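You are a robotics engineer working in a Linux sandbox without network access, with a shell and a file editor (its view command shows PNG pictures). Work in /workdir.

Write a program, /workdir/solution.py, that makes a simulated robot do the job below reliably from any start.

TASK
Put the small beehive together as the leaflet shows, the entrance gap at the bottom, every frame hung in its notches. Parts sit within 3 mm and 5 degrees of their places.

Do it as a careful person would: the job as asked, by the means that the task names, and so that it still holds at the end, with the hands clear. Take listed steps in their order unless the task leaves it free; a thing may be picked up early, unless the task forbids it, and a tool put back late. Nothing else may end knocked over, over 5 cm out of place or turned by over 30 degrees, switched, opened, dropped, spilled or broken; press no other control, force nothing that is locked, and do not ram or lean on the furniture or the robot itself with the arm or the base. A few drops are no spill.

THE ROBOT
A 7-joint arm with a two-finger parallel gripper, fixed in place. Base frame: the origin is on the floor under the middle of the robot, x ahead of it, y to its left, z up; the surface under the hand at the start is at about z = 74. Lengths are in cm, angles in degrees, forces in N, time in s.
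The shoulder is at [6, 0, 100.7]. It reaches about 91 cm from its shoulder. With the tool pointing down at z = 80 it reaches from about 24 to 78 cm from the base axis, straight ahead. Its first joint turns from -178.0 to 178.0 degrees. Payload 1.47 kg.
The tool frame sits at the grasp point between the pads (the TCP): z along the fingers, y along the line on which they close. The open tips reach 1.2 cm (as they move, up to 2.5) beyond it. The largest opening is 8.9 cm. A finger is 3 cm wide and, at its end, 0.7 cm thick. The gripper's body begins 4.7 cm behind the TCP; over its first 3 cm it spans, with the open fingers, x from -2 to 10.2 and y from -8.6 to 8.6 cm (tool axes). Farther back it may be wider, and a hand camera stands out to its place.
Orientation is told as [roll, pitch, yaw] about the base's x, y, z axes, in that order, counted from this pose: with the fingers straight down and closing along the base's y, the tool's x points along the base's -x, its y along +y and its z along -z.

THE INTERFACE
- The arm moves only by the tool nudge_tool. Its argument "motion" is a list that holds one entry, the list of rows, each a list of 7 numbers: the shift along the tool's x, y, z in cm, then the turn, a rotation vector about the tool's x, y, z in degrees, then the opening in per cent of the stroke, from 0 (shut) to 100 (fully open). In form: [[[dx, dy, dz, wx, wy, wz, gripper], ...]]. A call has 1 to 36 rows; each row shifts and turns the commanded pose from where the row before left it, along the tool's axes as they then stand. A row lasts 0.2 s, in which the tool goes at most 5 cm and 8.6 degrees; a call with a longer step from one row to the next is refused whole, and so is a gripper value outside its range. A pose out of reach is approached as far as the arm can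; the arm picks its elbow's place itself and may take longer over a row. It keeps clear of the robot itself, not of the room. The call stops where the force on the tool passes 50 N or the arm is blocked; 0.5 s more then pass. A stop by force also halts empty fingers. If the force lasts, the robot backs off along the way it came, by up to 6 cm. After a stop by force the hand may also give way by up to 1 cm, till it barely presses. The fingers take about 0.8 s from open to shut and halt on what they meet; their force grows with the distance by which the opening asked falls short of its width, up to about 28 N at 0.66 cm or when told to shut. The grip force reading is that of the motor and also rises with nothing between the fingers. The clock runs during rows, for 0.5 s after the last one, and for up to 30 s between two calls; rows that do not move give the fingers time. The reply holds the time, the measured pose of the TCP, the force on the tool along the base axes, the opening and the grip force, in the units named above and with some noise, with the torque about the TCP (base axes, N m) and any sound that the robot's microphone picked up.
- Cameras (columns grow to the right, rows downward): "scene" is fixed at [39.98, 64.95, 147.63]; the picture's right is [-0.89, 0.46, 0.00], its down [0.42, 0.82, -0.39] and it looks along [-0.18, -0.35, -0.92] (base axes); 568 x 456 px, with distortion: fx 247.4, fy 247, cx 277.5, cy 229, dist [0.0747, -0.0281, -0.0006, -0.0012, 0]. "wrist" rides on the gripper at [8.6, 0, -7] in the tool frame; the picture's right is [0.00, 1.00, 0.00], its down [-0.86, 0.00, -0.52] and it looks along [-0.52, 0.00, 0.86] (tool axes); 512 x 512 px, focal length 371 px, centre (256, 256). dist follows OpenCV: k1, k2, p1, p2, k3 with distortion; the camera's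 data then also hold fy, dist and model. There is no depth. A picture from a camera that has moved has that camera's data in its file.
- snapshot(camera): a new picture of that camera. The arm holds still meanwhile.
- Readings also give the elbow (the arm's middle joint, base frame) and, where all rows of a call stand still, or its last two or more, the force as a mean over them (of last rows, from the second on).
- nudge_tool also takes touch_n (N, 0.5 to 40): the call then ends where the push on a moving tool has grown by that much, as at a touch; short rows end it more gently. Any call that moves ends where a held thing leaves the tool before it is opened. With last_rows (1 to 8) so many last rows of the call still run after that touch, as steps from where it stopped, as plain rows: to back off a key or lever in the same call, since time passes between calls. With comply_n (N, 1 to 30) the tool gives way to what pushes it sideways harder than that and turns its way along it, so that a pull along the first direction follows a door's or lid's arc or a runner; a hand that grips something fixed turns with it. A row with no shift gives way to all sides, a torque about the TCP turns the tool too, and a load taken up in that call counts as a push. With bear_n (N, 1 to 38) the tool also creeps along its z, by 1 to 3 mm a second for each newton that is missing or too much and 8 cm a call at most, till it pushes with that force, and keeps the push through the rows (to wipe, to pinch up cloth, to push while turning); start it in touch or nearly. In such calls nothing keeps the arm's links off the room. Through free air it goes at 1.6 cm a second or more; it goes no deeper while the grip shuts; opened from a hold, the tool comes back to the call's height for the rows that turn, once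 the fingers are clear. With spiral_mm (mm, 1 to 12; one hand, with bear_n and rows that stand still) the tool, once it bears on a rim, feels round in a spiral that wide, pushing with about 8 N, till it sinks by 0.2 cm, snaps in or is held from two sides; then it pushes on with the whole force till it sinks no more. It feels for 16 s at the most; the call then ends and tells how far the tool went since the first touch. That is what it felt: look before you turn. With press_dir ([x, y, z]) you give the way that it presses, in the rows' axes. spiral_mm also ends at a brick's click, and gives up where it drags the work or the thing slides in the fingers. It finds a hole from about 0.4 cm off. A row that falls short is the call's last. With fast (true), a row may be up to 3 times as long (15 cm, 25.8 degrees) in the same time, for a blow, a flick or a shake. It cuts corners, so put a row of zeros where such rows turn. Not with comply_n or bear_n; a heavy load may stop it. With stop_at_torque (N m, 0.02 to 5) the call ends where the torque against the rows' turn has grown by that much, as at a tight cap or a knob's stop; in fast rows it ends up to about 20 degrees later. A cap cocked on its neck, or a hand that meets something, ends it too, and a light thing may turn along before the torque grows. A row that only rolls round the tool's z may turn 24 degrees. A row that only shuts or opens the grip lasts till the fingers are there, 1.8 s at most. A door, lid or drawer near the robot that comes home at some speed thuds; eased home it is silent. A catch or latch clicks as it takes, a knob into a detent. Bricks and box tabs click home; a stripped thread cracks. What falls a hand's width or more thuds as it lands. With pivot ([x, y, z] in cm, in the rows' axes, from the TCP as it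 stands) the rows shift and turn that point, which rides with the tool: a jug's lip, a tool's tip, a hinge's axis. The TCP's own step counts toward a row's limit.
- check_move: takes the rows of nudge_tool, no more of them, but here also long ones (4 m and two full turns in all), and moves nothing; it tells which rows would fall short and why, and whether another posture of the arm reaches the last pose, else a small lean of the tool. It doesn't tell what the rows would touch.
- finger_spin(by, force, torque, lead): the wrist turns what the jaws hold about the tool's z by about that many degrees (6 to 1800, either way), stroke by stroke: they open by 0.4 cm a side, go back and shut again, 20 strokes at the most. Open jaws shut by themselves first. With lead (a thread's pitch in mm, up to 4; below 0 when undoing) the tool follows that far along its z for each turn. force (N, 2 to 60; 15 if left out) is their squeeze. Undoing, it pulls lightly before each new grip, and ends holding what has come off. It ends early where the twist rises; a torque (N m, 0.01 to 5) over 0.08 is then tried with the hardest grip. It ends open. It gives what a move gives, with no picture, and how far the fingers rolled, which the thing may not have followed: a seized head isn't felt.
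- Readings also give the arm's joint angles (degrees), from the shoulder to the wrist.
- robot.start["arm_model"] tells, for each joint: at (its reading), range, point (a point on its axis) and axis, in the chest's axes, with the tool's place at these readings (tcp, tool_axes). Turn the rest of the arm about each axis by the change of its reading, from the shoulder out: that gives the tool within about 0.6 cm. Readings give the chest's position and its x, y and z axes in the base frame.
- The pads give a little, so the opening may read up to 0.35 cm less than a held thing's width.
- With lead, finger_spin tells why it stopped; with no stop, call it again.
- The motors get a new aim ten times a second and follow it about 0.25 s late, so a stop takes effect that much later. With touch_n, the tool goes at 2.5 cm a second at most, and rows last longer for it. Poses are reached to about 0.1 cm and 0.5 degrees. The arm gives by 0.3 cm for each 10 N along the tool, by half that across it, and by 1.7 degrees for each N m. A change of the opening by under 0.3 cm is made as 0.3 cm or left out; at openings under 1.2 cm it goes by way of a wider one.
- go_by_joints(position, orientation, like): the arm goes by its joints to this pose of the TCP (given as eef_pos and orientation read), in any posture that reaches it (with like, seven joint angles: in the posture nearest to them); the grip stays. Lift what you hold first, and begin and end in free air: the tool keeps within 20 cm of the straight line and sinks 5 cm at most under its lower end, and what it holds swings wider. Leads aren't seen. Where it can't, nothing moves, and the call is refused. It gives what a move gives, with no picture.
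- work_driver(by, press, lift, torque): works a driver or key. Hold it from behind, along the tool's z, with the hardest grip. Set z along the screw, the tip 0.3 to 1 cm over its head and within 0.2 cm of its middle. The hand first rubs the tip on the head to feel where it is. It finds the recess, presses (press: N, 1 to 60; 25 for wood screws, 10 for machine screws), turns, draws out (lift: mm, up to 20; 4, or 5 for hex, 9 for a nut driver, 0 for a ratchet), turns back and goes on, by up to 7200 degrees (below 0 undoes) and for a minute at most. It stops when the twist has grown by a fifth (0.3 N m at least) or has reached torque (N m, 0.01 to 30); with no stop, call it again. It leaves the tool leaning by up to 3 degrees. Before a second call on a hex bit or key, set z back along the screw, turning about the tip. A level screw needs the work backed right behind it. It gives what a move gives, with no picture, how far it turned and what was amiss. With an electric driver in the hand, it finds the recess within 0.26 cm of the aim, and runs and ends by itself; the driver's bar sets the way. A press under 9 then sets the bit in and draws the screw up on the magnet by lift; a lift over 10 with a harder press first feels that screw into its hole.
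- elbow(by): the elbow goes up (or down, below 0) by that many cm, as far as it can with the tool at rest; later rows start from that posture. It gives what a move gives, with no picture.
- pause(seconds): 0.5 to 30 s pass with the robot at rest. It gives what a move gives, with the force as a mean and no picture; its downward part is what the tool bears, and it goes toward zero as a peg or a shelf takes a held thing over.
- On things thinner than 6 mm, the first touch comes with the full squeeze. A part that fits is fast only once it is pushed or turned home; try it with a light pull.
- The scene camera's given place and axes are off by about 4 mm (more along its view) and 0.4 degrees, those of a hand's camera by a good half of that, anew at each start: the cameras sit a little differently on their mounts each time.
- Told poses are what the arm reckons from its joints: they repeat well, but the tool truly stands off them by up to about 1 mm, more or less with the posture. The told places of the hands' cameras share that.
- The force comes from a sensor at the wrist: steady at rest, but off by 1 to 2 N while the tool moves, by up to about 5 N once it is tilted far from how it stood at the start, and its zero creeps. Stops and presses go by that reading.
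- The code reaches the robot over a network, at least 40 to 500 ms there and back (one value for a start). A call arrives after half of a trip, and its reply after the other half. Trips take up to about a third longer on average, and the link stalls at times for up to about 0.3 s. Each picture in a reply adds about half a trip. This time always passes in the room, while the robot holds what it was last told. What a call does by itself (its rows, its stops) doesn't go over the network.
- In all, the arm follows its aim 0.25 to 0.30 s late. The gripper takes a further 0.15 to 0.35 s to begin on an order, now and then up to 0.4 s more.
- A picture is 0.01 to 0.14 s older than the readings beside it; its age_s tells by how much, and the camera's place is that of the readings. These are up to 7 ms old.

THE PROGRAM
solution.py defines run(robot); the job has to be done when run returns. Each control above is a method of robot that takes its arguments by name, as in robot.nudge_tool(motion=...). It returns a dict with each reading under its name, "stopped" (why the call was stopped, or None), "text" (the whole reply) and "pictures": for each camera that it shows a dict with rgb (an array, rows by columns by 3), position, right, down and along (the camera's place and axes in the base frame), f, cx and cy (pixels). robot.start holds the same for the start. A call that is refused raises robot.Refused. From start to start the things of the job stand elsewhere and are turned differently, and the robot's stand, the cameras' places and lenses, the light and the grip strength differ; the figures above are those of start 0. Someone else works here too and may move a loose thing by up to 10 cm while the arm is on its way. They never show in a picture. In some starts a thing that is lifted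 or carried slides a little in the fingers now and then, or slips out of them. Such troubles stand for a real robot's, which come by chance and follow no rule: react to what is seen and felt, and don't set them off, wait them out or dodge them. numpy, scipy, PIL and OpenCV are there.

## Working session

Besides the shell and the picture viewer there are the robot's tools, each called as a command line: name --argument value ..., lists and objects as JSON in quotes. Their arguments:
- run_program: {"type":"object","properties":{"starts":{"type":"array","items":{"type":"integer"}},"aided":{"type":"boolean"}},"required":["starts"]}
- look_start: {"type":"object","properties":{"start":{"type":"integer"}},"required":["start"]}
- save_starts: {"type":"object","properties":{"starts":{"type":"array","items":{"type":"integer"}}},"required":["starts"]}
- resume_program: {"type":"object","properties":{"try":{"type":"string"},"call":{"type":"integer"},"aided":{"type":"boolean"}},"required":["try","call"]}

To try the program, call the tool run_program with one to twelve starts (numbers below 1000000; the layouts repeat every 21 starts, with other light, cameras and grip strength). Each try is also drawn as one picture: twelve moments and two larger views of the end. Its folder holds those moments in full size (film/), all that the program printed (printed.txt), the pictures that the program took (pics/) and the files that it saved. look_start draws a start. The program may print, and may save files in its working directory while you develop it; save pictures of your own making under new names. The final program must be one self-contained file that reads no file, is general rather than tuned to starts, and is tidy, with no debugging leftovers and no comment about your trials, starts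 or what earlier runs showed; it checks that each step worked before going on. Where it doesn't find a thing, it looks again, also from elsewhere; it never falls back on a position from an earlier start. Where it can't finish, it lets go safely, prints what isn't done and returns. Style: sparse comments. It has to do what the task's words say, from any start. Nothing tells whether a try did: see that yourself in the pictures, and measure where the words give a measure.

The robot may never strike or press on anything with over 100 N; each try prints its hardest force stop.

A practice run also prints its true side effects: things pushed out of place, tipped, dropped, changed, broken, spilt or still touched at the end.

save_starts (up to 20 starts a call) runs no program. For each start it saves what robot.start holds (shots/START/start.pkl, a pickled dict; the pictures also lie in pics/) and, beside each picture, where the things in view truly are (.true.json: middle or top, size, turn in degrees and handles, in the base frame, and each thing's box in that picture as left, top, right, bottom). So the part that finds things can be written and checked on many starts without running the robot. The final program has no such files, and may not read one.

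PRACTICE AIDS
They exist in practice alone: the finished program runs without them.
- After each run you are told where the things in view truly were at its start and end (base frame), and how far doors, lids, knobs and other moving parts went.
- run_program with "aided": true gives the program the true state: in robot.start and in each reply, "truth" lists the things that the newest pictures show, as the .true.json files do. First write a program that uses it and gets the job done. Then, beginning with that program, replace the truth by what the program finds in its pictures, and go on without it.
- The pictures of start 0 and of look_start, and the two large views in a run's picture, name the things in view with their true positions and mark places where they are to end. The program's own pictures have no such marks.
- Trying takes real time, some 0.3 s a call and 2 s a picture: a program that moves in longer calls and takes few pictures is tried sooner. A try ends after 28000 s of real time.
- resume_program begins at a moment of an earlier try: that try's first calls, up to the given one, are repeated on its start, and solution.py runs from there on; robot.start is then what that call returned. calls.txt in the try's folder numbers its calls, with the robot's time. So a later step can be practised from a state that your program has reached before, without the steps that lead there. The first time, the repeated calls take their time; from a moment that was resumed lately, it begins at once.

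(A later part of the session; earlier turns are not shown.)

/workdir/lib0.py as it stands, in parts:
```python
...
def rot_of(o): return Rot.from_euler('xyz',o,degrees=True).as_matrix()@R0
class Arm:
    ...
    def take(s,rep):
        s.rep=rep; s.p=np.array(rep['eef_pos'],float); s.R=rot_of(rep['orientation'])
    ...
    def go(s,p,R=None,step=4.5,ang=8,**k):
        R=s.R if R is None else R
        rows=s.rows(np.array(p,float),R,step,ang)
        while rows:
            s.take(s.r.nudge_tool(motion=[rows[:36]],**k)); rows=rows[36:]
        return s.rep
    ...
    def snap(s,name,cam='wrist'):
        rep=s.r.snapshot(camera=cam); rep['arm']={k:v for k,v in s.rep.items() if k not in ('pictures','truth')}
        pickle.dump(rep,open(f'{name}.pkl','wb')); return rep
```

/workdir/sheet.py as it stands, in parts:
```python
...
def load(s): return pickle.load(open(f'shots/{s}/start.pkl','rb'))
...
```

```bash
cd /workdir && ls -R runs/005_start3 | head -50; cut -c1-420 runs/005_start3/printed.txt | head -8; cat runs/005_start3/calls.txt | cut -c1-200; python3 -c "
import pickle,numpy as np
from PIL import Image
ims=[pickle.load(open(f'runs/005_start3/l{i}.pkl','rb'))['pictures']['wrist']['rgb'][::-1,::-1] for i in range(4)]
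Image.fromarray(np.vstack([np.hstack(ims[:2]),np.hstack(ims[2:])])).resize((1536,1536),Image.LANCZOS).save('v/a.png')"
```

```text
runs/005_start3:
calls.txt
film
film.png
l0.pkl
l1.pkl
l2.pkl
l3.pkl
l4.pkl
pics
printed.txt
solution.py

runs/005_start3/film:
00_0s.png
01_0s.png
02_7s.png
03_7s.png
04_7s.png
05_7s.png
06_10s.png
07_10s.png
08_10s.png
09_10s.png
10_10s.png
11_10s.png

runs/005_start3/pics:
000_scene.json
000_scene.png
000_wrist.json
000_wrist.png
002_wrist.json
002_wrist.png
004_wrist.json
004_wrist.png
006_wrist.json
006_wrist.png
011_wrist.json
011_wrist.png
013_scene.json
013_scene.png
time: 1.3 | eef_pos: [44.97, -14.02, 108.04] | orientation: [0.0, -19.8, -0.1] | ft_force: [-0.3, 0.3, -0.1] | torque: [-0.03, -0.05, 0.0] | width: 8.88 | grasp_force: 0.0 | joint angles: [-35.2, -27.5, 9.4, 129.9, 15.0, 60.0, 148.3] | elbow: [-0.8, 5.81, 129.1] | joints allow a turn about the tool's z of: [30.0, -360.0] | chest position: [-0.01, -0.01, 100.69] | chest axes: [[1.0, 0.0, 0.0001], [0.0, 1.0, 0.0], [-0.
time: 2.9 | eef_pos: [58.12, -13.87, 110.05] | orientation: [-0.1, -24.9, 0.1] | ft_force: [-0.1, 0.4, 0.3] | torque: [-0.04, -0.02, 0.0] | width: 8.88 | grasp_force: 0.0 | joint angles: [-34.3, -6.7, 15.9, 110.7, 11.8, 52.5, 156.6] | elbow: [8.1, 0.3, 130.37] | joints allow a turn about the tool's z of: [20.0, -330.0] | chest position: [0.0, -0.01, 100.69] | chest axes: [[1.0, 0.0, 0.0], [0.0, 1.0, 0.0], [0.0, 0.0, 
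time: 4.6 | eef_pos: [55.04, -14.11, 97.97] | orientation: [0.0, -25.2, 0.1] | ft_force: [-0.1, 0.1, -0.1] | torque: [-0.02, -0.04, 0.01] | width: 8.88 | grasp_force: 0.1 | joint angles: [-32.8, -7.5, 14.6, 131.6, 17.6, 32.8, 149.2] | elbow: [7.69, 0.51, 130.41] | joints allow a turn about the tool's z of: [30.0, -330.0] | chest position: [0.0, -0.01, 100.69] | chest axes: [[1.0, 0.0, 0.0], [0.0, 1.0, 0.0], [0.0, 0.0
time: 6.6 | eef_pos: [44.88, -13.93, 108.0] | orientation: [-0.1, -0.2, 0.1] | ft_force: [-0.2, 0.0, 0.2] | torque: [0.01, -0.03, 0.0] | width: 8.88 | grasp_force: 0.0 | joint angles: [-35.8, -13.4, 14.1, 112.1, 3.3, 80.7, 157.3] | elbow: [5.2, 2.11, 130.4] | joints allow a turn about the tool's z of: [20.0, -340.0] | chest position: [0.0, -0.01, 100.69] | chest axes: [[1.0, 0.0, 0.0], [0.0, 1.0, 0.0], [0.0, 0.0, 1.0
time: 7.5 | eef_pos: [45.04, -14.05, 107.96] | orientation: [0.0, -0.1, 0.1] | ft_force: [0.0, -0.1, 0.0] | torque: [0.02, 0.0, 0.0] | width: 8.88 | grasp_force: 0.0 | joint angles: [-35.9, -12.9, 14.1, 111.6, 3.1, 80.8, 157.3] | elbow: [5.49, 1.9, 130.4] | joints allow a turn about the tool's z of: [20.0, -340.0] | chest position: [0.0, -0.01, 100.69] | chest axes: [[1.0, 0.0, 0.0], [0.0, 1.0, 0.0], [0.0, 0.0, 1.0]]
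time: 9.3 | eef_pos: [50.05, -12.0, 99.96] | orientation: [0.3, 30.2, -0.2] | ft_force: [0.5, -0.6, -0.1] | torque: [0.05, 0.07, -0.06] | width: 8.88 | grasp_force: 0.0 | joint angles: [-27.2, 23.5, 19.7, 81.3, -11.2, 106.6, 173.1] | elbow: [21.2, -5.8, 125.6] | joints allow a turn about the tool's z of: [0.0, -360.0] | chest position: [0.02, -0.02, 100.69] | chest axes: [[1.0, 0.0, -0.0001], [0.0, 1.0, 0.0001], [0.0
{'stopped': None, 'text': 'every row is in reach', 'every row is in reach': '', 'truth': [{'name': 'hive floor', 'centre': [46.5, -11.7, 76.0], 'size': [18.4, 18.0, 4.0], 'yaw': -93.0, 'tilt': 0, 'foot_top_z': [74.0, 78.0]}, {'name': 'entrance block', 'centre': [32.3, -16.3, 75.4], 'size': [15.8, 1.2, 2.7], 'yaw': -103.0, 'tilt': 0, 'foot_top_z': [74.0, 76.7]}, {'name': 'brood box', 'centre': [59.5, 9.5, 79.6], 'size
{'stopped': None, 'text': 'taken', 'taken': '', 'arm': {'stopped': None, 'text': "time: 9.3\neef_pos: [50.05, -12.0, 99.96]\norientation: [0.3, 30.2, -0.2]\nft_force: [0.5, -0.6, -0.1]\ntorque: [0.05, 0.07, -0.06]\nwidth: 8.88\ngrasp_force: 0.0\njoint angles: [-27.2, 23.5, 19.7, 81.3, -11.2, 106.6, 173.1]\nelbow: [21.2, -5.8, 125.6]\njoints allow a turn about the tool's z of: [0.0, -360.0]\nchest position: [0.02, -0.
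1 1.3 s nudge_tool
2 1.5 s snapshot
3 2.9 s nudge_tool
4 3.1 s snapshot
5 4.6 s nudge_tool
6 4.8 s snapshot
7 6.6 s nudge_tool
8 7.5 s nudge_tool
9 9.3 s nudge_tool
10 9.5 s snapshot
11 9.8 s check_move
12 10.0 s snapshot
```

View /workdir/v/a.png

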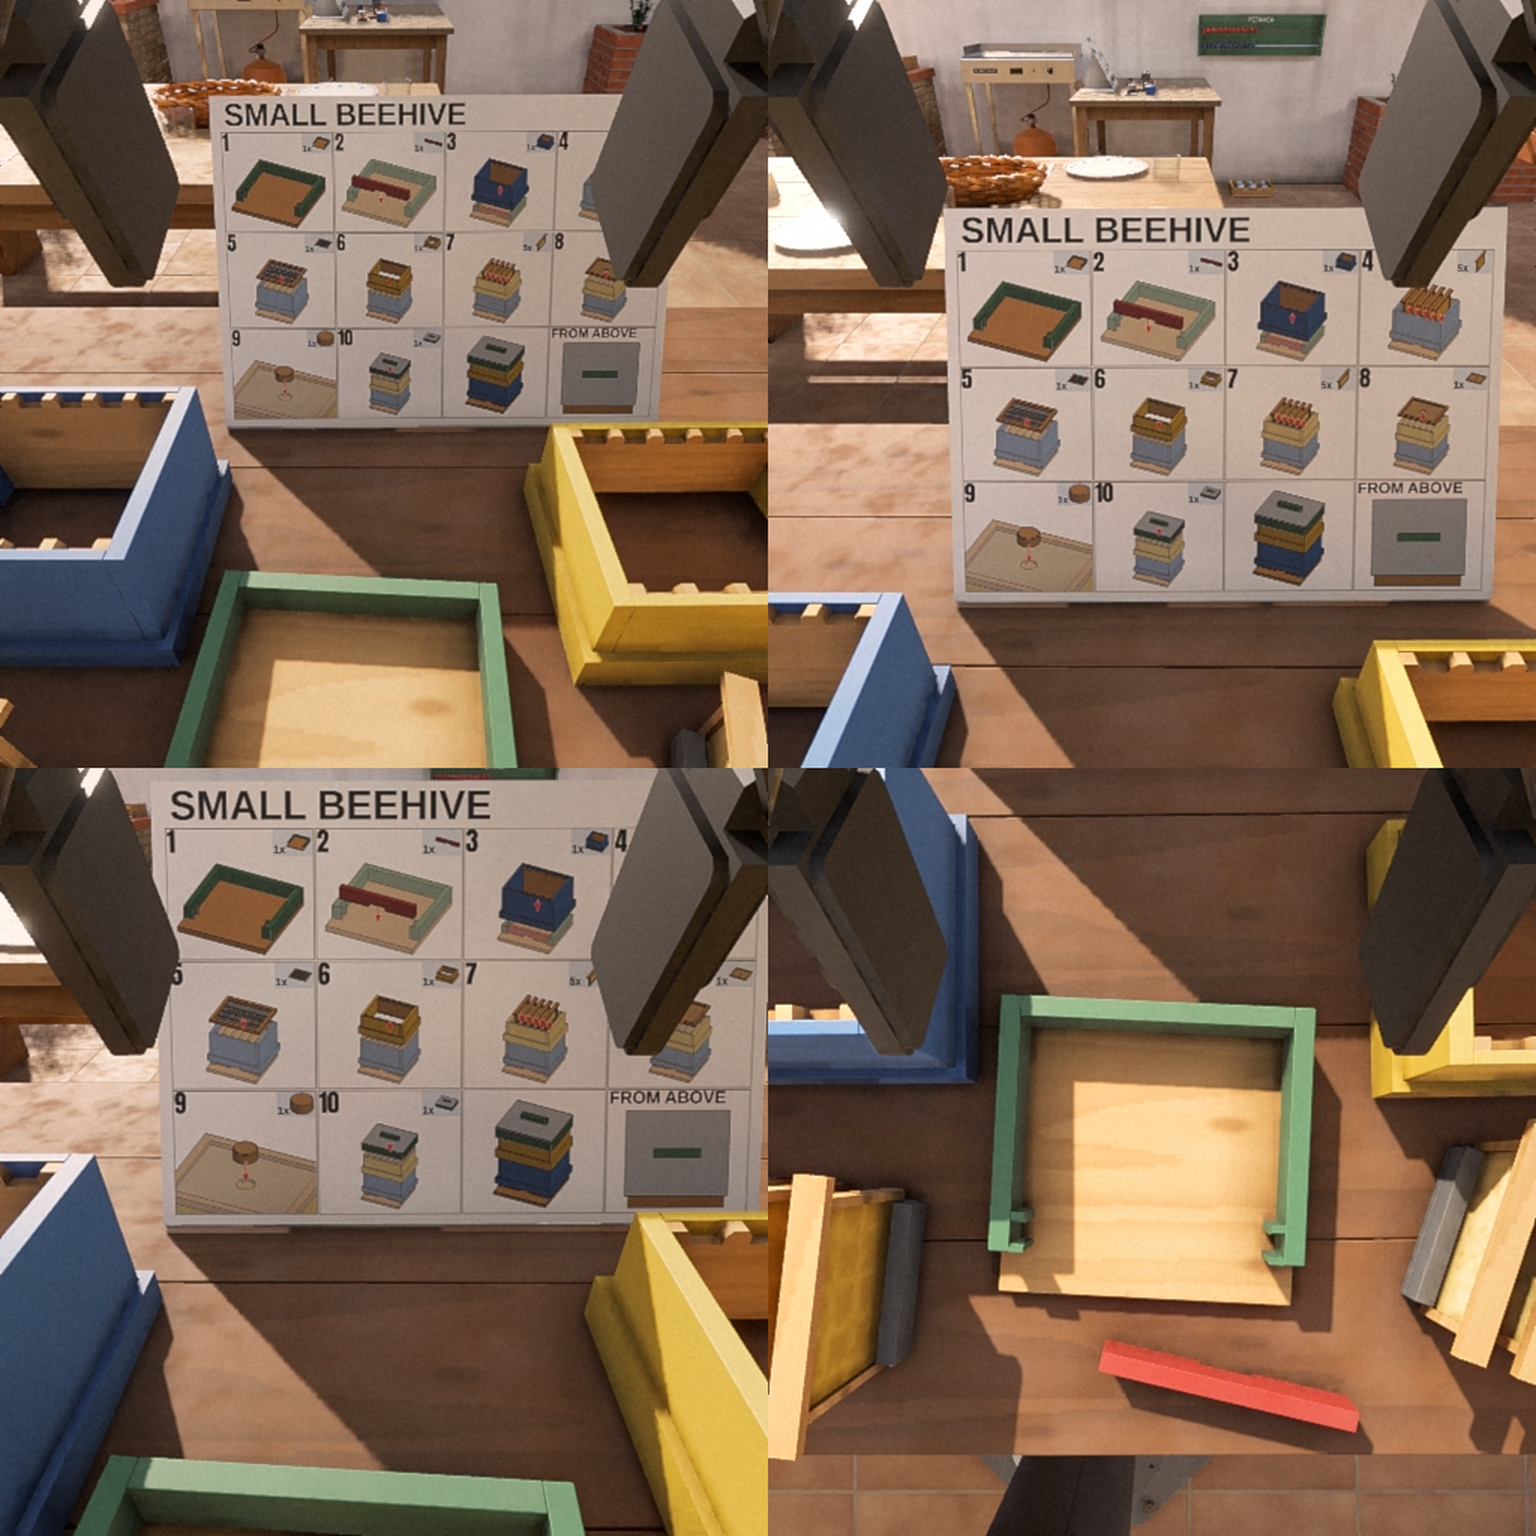

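```bash
cd /workdir
cat > cam.py <<'E'
import numpy as np, cv2, pickle, json
def proj(c,P):
    P=np.asarray(P,float); d=P-c['position']
    x,y,z=d@c['right'],d@c['down'],d@c['along']
    z=np.maximum(z,1e-3); x=x/z;y=y/z
    if c.get('dist') is not None:
        k1,k2,p1,p2,k3=c['dist']; r=np.minimum(x*x+y*y,3); g=1+k1*r+k2*r*r+k3*r**3
        x,y=x*g+2*p1*x*y+p2*(r+2*x*x),y*g+p1*(r+2*y*y)+2*p2*x*y
    return np.stack([c['cx']+c['f']*x,c['cy']+c.get('fy',c['f'])*y],-1)
def ortho(c,z,x0,x1,y0,y1,res):
    xs=np.arange(x1,x0,-res); ys=np.arange(y1,y0,-res)
    X,Y=np.meshgrid(xs,ys,indexing='ij')
    uv=proj(c,np.stack([X,Y,np.full_like(X,z)],-1)).astype(np.float32)
    return cv2.remap(c['rgb'],uv[...,0],uv[...,1],cv2.INTER_CUBIC)
def start(s): return pickle.load(open(f'shots/{s}/start.pkl','rb'))
def truth(s):
    T={}
    for c in ('scene','wrist'):
        for t in json.load(open(f'shots/{s}/pics/000_{c}.true.json'))['things']: T[(t['name'],tuple(t['centre']))]=t
    return list(T.values())
E
python3 -c "
from cam import *
from PIL import Image
ims=[]
for s in range(21):
    c=start(s)['pictures']['scene']
    im=ortho(c,77,-15,115,-95,95,0.4).copy()
    for r in (40,60,78,90): cv2.circle(im,(int(95/.4),int((115-6)/.4)),int((r-6)/.4),(0,255,255),1)
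    cv2.putText(im,str(s),(5,25),0,1,(255,255,0),2)
    ims.append(im)
ims+= [ims[0]*0]*3
for k in range(2):
  Image.fromarray(np.vstack([np.hstack(ims[12*k+i*4:12*k+i*4+4]) for i in range(3)])).save(f'v/a{k}.png')
"
```

```text
(no output)
```

View /workdir/v/a0.png

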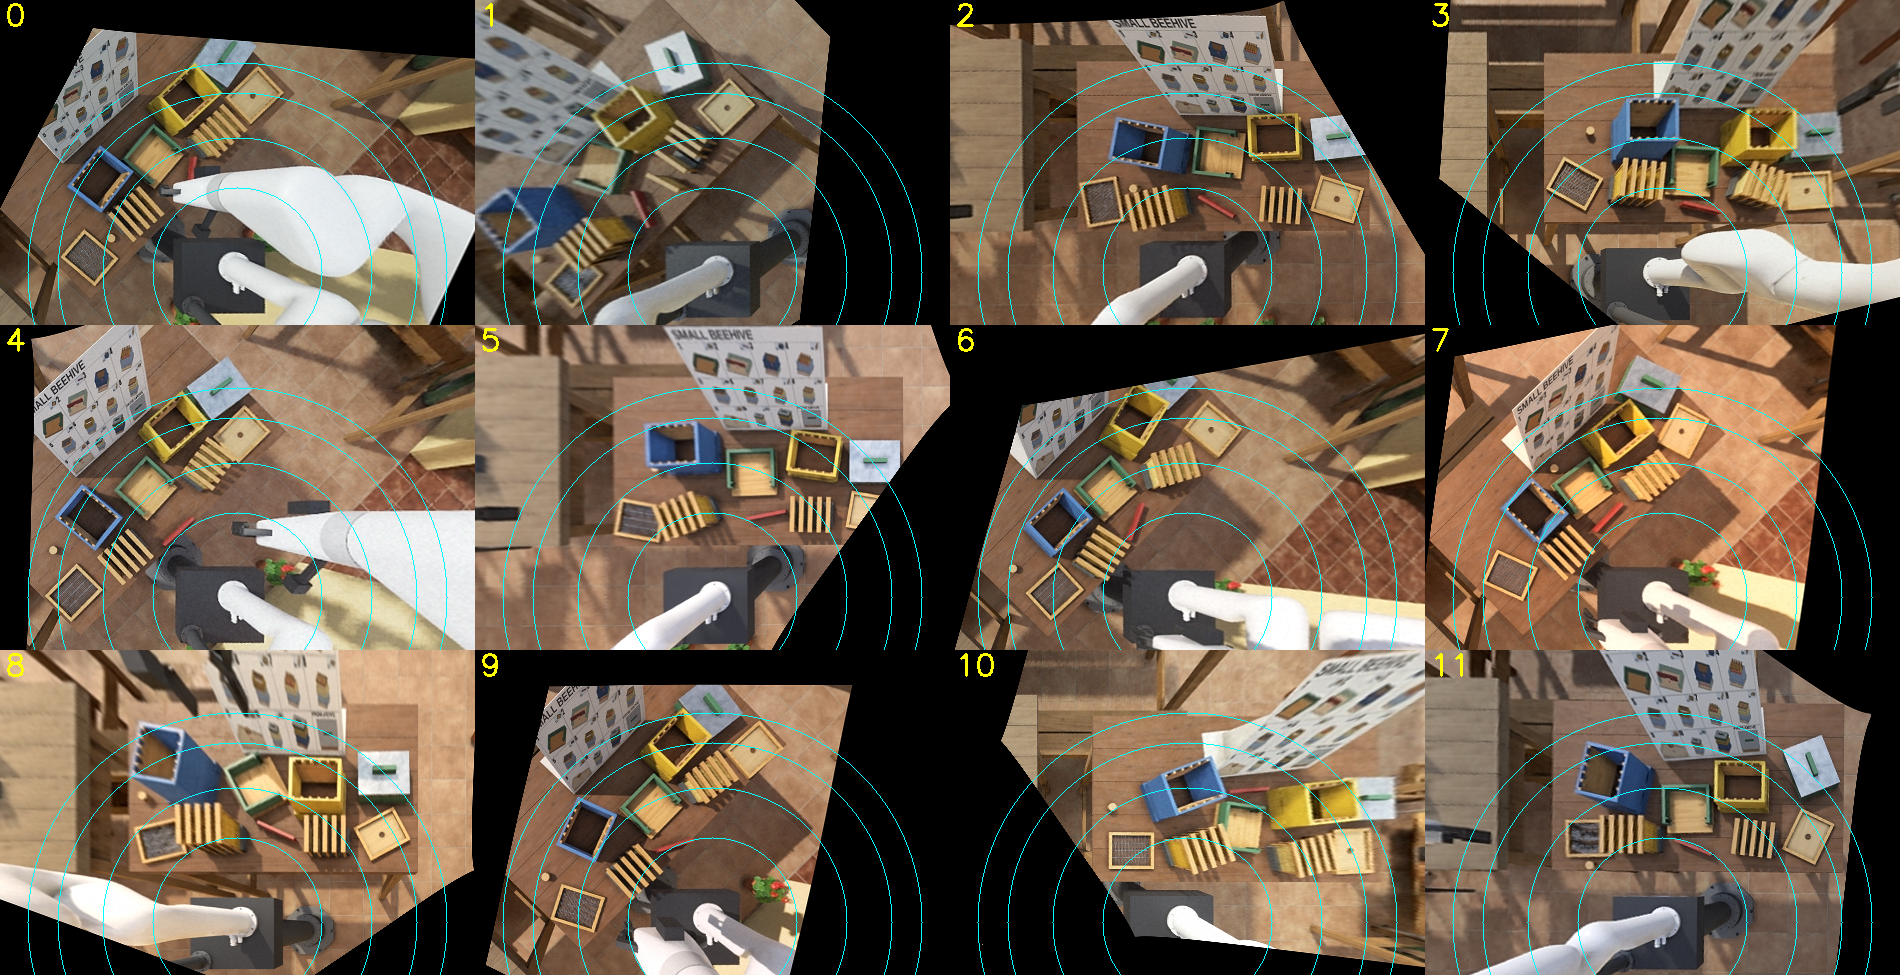

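View /workdir/v/a1.png

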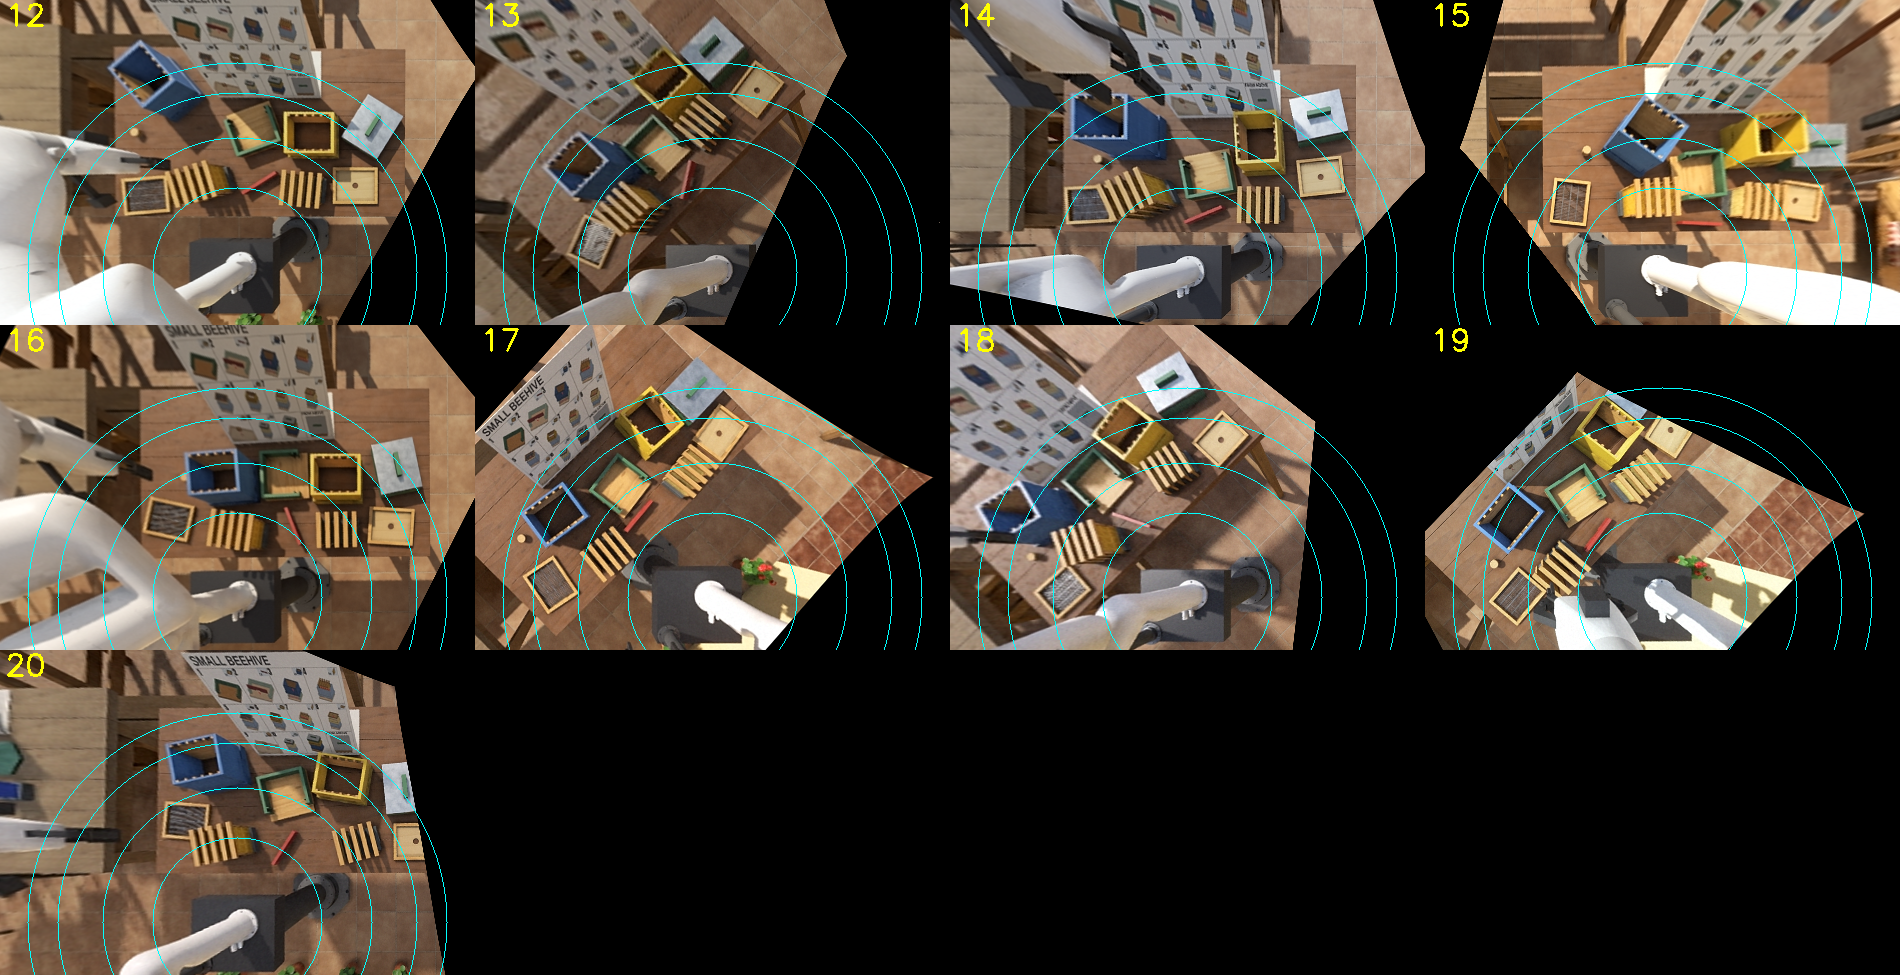

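```bash
cd /workdir && cat >> cam.py <<'E'
def ray(c,uv):
    d=c['right']*(uv[0]-c['cx'])/c['f']+c['down']*(uv[1]-c['cy'])/c['f']+c['along']; return d/np.linalg.norm(d)
def tri(obs):
    A=np.zeros((3,3));b=np.zeros(3)
    for c,uv in obs:
        d=ray(c,uv);M=np.eye(3)-np.outer(d,d);A+=M;b+=M@c['position']
    return np.linalg.solve(A,b)
def onplane(c,uv,z):
    d=ray(c,uv); return c['position']+d*(z-c['position'][2])/d[2]
E
python3 -c "
from cam import *
L=[pickle.load(open(f'runs/005_start3/l{i}.pkl','rb'))['pictures']['wrist'] for i in range(4)]
def u(i,x,y): return (L[i],(511.5-(x-768*(i%2))/1.5,511.5-(y-768*(i//2))/1.5))
print('TL',tri([u(0,210,97),u(1,945,208),u(2,152,783)]))
print('BL',tri([u(0,228,428),u(1,955,602),u(2,165,1225)]))
c,uv=u(1,1490,602); print('BR',onplane(c,uv,74.4))
c=start(3)['pictures']['scene']
"
cat >> lib0.py <<'E'
CAM=np.array([8.6,0,-7.]); LOOK=np.array([-.5164,0,.8564])
def tool(yaw,pitch=0.):
    return Rot.from_euler('z',yaw,degrees=True).as_matrix()@rot_of([0,pitch,0])
def azim(p): return np.degrees(np.arctan2(p[1],p[0]-6))
def yaw_of(R): return np.degrees(np.arctan2(-R[0,1],R[1,1]))
def swing(a,p,yaw,pitch=0.,zs=112):
    p=np.array(p,float)
    j=a.rep['joint angles'][6]
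    y0=yaw_of(a.R); r0=(y0-azim(a.p)-180+j+180)%360-180+180-j
    r1=(yaw-azim(p))%360
    pit0=np.degrees(np.arcsin(-(a.R[:,2]@np.array([np.cos(np.radians(y0)),np.sin(np.radians(y0)),0]))))
    n=int(max(abs(r1-r0)/20,np.linalg.norm(p-a.p)/10,1))+1
    rows=[];pp,RR=a.p,a.R
    for t in np.linspace(0,1,n+1)[1:]:
        q=a.p+(p-a.p)*t; R=tool(azim(q)+r0+(r1-r0)*t,pit0+(pitch-pit0)*t)
        rows+=a.rows(q,R,p0=pp,Ra=RR); pp,RR=q,R
    while rows:
        a.take(a.r.nudge_tool(motion=[rows[:36]])); rows=rows[36:]
        if a.rep['stopped']: print('STOP',a.rep['stopped']); break
def view(a,name,target,dist,yaw,pitch=0.,zs=None):
    R=tool(yaw,pitch); p=np.array(target)-R@(CAM+dist*LOOK)
    zs=max(p[2],a.p[2],zs or 0)
    if a.p[2]<zs-.5: a.go([a.p[0],a.p[1],zs])
    swing(a,[p[0],p[1],zs],yaw,pitch); a.go(p,R)
    a.take(a.r.pause(seconds=.5)); a.snap(name)
    if np.linalg.norm(a.p-p)>.5: print(name,'short',a.p,p)
E
cat lib0.py > solution.py; cat >> solution.py <<'E'
def run(robot):
    a=Arm(robot)
    things={'floor':([46.5,-11.7,77],26,-93),'block':([32.3,-16.3,75.5],24,-103),'brood':([59.5,9.5,83],25,-90),'deep':([39.5,12.1,81],24,-96),
     'excl':([42.4,34.7,75],25,61),'honey':([58.4,-35.9,80],25,-89),'shal':([39.4,-37.5,78],23,-109),'crown':([39.6,-61.4,75],24,-87),'roof':([56,-60,78],26,-90),'plug':([55,31,75],22,0)}
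    for n,(t,d,y) in things.items():
        az=azim(t)
        for k,rel in enumerate([20,90,180,270]):
            view(a,f'{n}{k}',t,d+2,az+rel,0,zs=98)
        view(a,f'{n}4',t,d+2,az+180,31 if n not in('crown',) else 20,zs=98)
E
```

```text
TL [ 89.39878967   1.60195388 100.32801831]
BL [73.73318777  1.2676767  74.45907417]
BR [ 73.85537635 -40.33995299  74.4       ]
```

run_program --starts '[3]'

```text
start 3: the program ran to its end; ended at 365 s after 239 calls; force stops 0; side effects: none; picture: runs/006_start3/film.png
truly, at the start (base frame, cm): hive floor middle [46.5, -11.7, 76.0], turned -93.0 degrees; entrance block middle [32.3, -16.3, 75.4], turned -103.0 degrees; brood box middle [59.5, 9.5, 79.6], turned -90.0 degrees; deep frame middle [40.3, 18.8, 79.2], turned -96.0 degrees; deep frame middle [39.9, 15.4, 79.2], turned -96.0 degrees; deep frame middle [39.5, 12.1, 79.2], turned -96.0 degrees; deep frame middle [39.2, 8.7, 79.2], turned -96.0 degrees; deep frame middle [38.8, 5.3, 79.2], turned -96.0 degrees; queen excluder middle [42.4, 34.7, 74.5], turned 61.0 degrees; honey box middle [58.4, -35.9, 78.2], turned -89.0 degrees; shallow frame middle [41.7, -31.0, 77.4], turned -109.0 degrees; shallow frame middle [40.6, -34.2, 77.4], turned -109.0 degrees; shallow frame middle [39.4, -37.5, 77.4], turned -109.0 degrees; shallow frame middle [38.3, -40.7, 77.4], turned -109.0 degrees; shallow frame middle [37.2, -43.9, 77.4], turned -109.0 degrees; crown board middle [39.6, -61.4, 74.5], turned -87.0 degrees
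truly, at the end (base frame, cm): hive floor middle [46.5, -11.7, 76.0], turned -93.0 degrees; entrance block middle [32.3, -16.3, 75.4], turned -103.0 degrees; brood box middle [59.5, 9.5, 79.6], turned -90.0 degrees; deep frame middle [40.3, 18.8, 79.2], turned -96.0 degrees; deep frame middle [39.9, 15.4, 79.2], turned -96.0 degrees; deep frame middle [39.5, 12.1, 79.2], turned -96.0 degrees; deep frame middle [39.2, 8.7, 79.2], turned -96.0 degrees; deep frame middle [38.8, 5.3, 79.2], turned -96.0 degrees; queen excluder middle [42.4, 34.7, 74.5], turned 61.0 degrees; honey box middle [58.4, -35.9, 78.2], turned -89.0 degrees; shallow frame middle [41.7, -31.0, 77.4], turned -109.0 degrees; shallow frame middle [40.6, -34.2, 77.4], turned -109.0 degrees; shallow frame middle [39.4, -37.5, 77.4], turned -109.0 degrees; shallow frame middle [38.3, -40.7, 77.4], turned -109.0 degrees; shallow frame middle [37.2, -43.9, 77.4], turned -109.0 degrees; crown board middle [39.6, -61.4, 74.5], turned -87.0 degrees
honey1 short [ 54.82 -38.24  97.91] [ 55.38029347 -40.30759394  96.1228    ]
honey2 short [ 55.92 -37.77  97.96] [ 62.80759394 -38.91970653  96.1228    ]
crown2 short [ 35.72 -63.61  93.36] [ 41.91692735 -65.63390891  90.2664    ]
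roof0 short [ 44.63 -58.75  97.81] [ 50.93575453 -57.05319793  94.9792    ]
roof1 short [ 44.64 -58.79  97.71] [ 51.49883788 -63.75096843  94.9792    ]
roof2 short [ 44.94 -58.75  97.58] [ 59.75096843 -64.50116212  94.9792    ]
roof3 short [ 49.68 -57.56  97.37] [ 60.50116212 -56.24903157  94.9792    ]
```

```bash
cd /workdir; cat > show.py <<'E'
import sys,pickle,numpy as np
from PIL import Image
def L(n,run='runs/006_start3'): return pickle.load(open(f'{run}/{n}.pkl','rb'))['pictures']['wrist']
def grid(ims,cols,out,scale=1):
    ims=list(ims)
    while len(ims)%cols: ims.append(ims[0]*0)
    im=Image.fromarray(np.vstack([np.hstack(ims[i:i+cols]) for i in range(0,len(ims),cols)]))
    im.resize((int(im.width*scale),int(im.height*scale)),Image.LANCZOS).save(out)
if __name__=='__main__':
    grid([L(n)['rgb'] for n in sys.argv[3:]],int(sys.argv[1]),'v/a.png',float(sys.argv[2]))
E
python3 show.py 3 1.3 floor1 floor2 floor4 brood0 brood1 brood4
```

```text
(no output)
```

View /workdir/v/a.png

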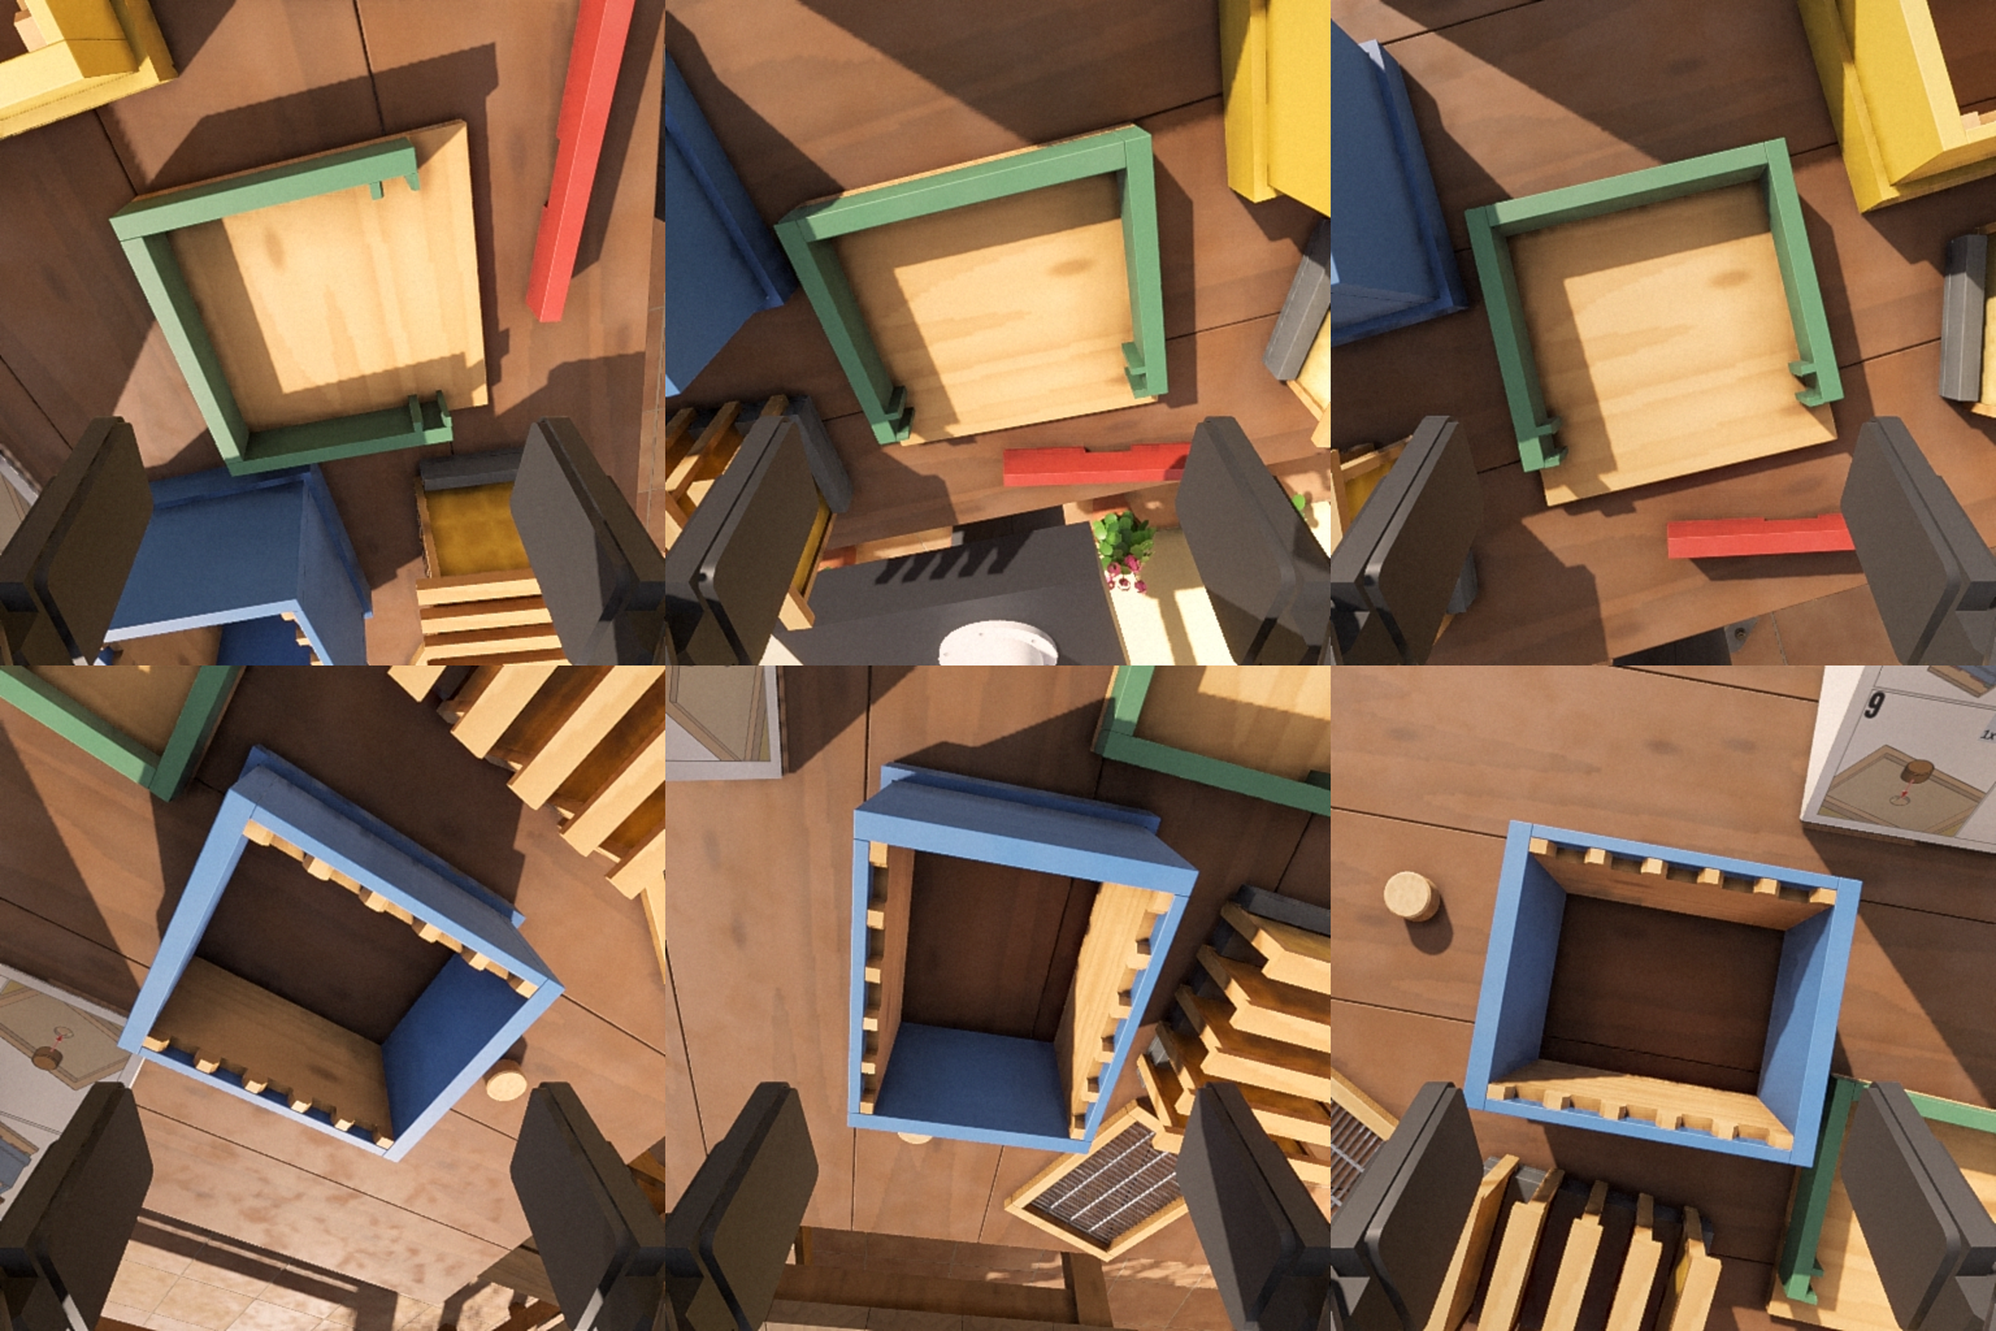

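```bash
cd /workdir && python3 show.py 3 1.3 deep1 deep2 excl1 crown1 honey0 roof0; python3 -c "import cv2,scipy,numpy;print(cv2.__version__,scipy.__version__,numpy.__version__)"
```

```text
4.12.0 1.16.1 2.3.5
```

View /workdir/v/a.png

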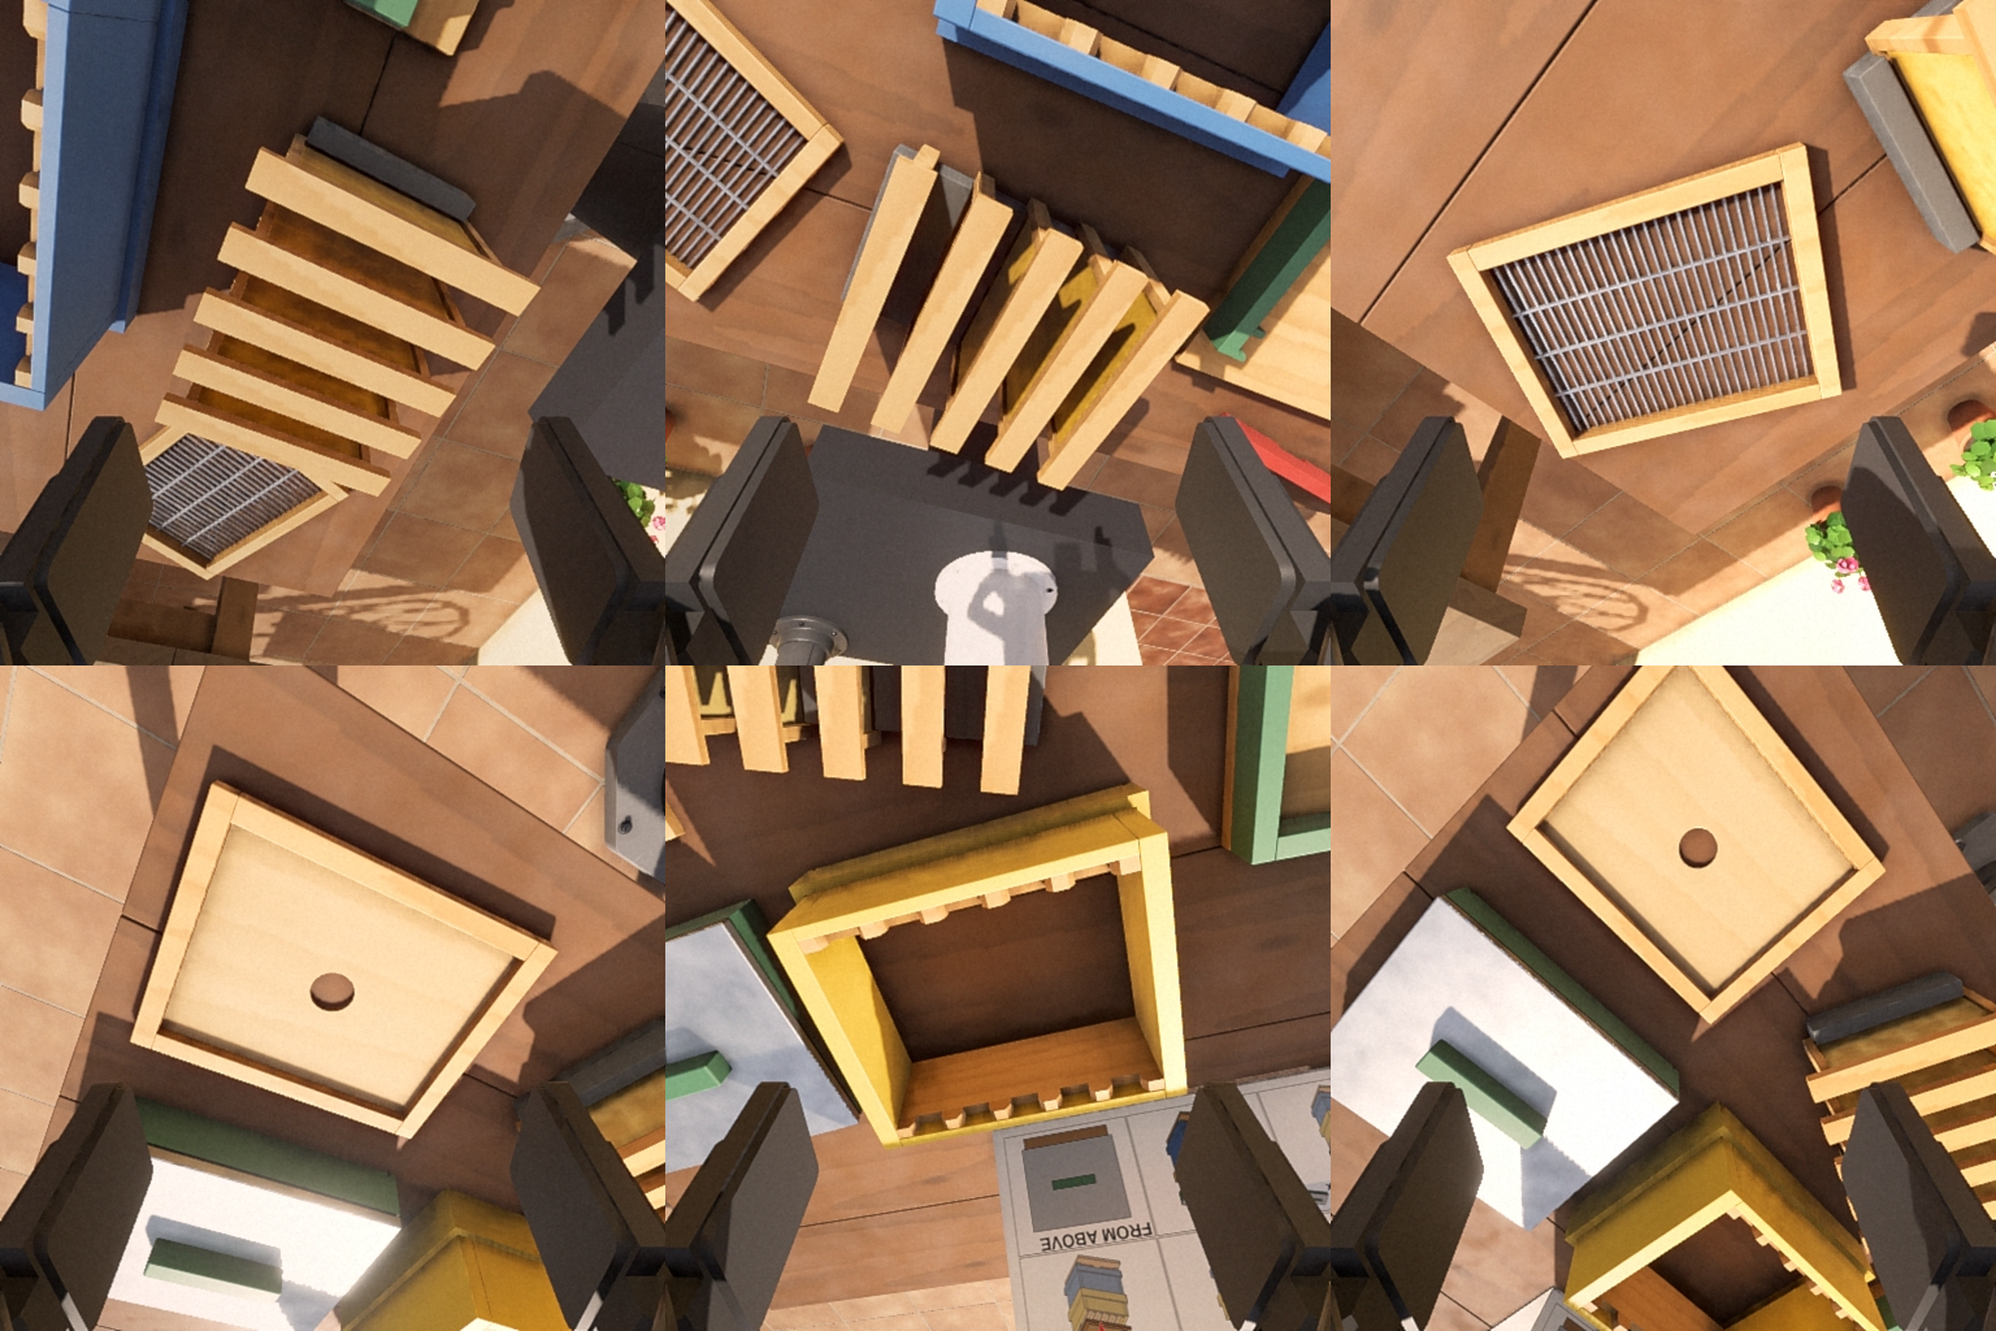

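```bash
cd /workdir && cat > meas.py <<'E'
from cam import *
from show import L,grid
def frame(x,y,yaw):
    c,s=np.cos(np.radians(yaw)),np.sin(np.radians(yaw)); T=np.eye(4); T[:2,:2]=[[c,-s],[s,c]]; T[:3,3]=[x,y,74]; return T
def sl(c,T,axis,val,u,v,res=.025,step=1):
    us=np.arange(u[0],u[1],res); vs=np.arange(v[1],v[0],-res); U,V=np.meshgrid(us,vs); W=np.full_like(U,val)
    P=np.stack({'z':[U,V,W],'y':[U,W,V],'x':[W,U,V]}[axis],-1)@T[:3,:3].T+T[:3,3]
    uv=proj(c,P).astype(np.float32); im=cv2.remap(c['rgb'],uv[...,0],uv[...,1],cv2.INTER_CUBIC)
    o=im.copy()
    for a in np.arange(np.ceil(u[0]),u[1],step):
        x=int(round((a-u[0])/res)); cv2.line(o,(x,0),(x,o.shape[0]),(255,255,255),1); cv2.putText(im,'%g'%a,(x+2,12),0,.4,(255,255,255));cv2.putText(o,'%g'%a,(x+2,12),0,.4,(255,255,255))
    for a in np.arange(np.ceil(v[0]),v[1],step):
        y=int(round((v[1]-a)/res)); cv2.line(o,(0,y),(o.shape[1],y),(255,255,255),1); cv2.putText(im,'%g'%a,(2,y-2),0,.4,(255,255,255));cv2.putText(o,'%g'%a,(2,y-2),0,.4,(255,255,255))
    return cv2.addWeighted(im,.7,o,.3,0)
E
python3 -c "
from meas import *
F=frame(46.5,-11.7,-93);B=frame(59.5,9.5,-90);E=frame(42.4,34.7,61);C=frame(39.6,-61.4,-87)
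r=(-10.5,10.5);v=(-9.5,9.5)
grid([sl(L('floor4'),F,'z',4,r,v,.03),sl(L('brood4'),B,'z',11.2,r,v,.03),sl(L('excl4'),E,'z',1.1,r,v,.03),sl(L('crown4'),C,'z',1.1,r,v,.03)],2,'v/a.png')"
```

```text
(no output)
```

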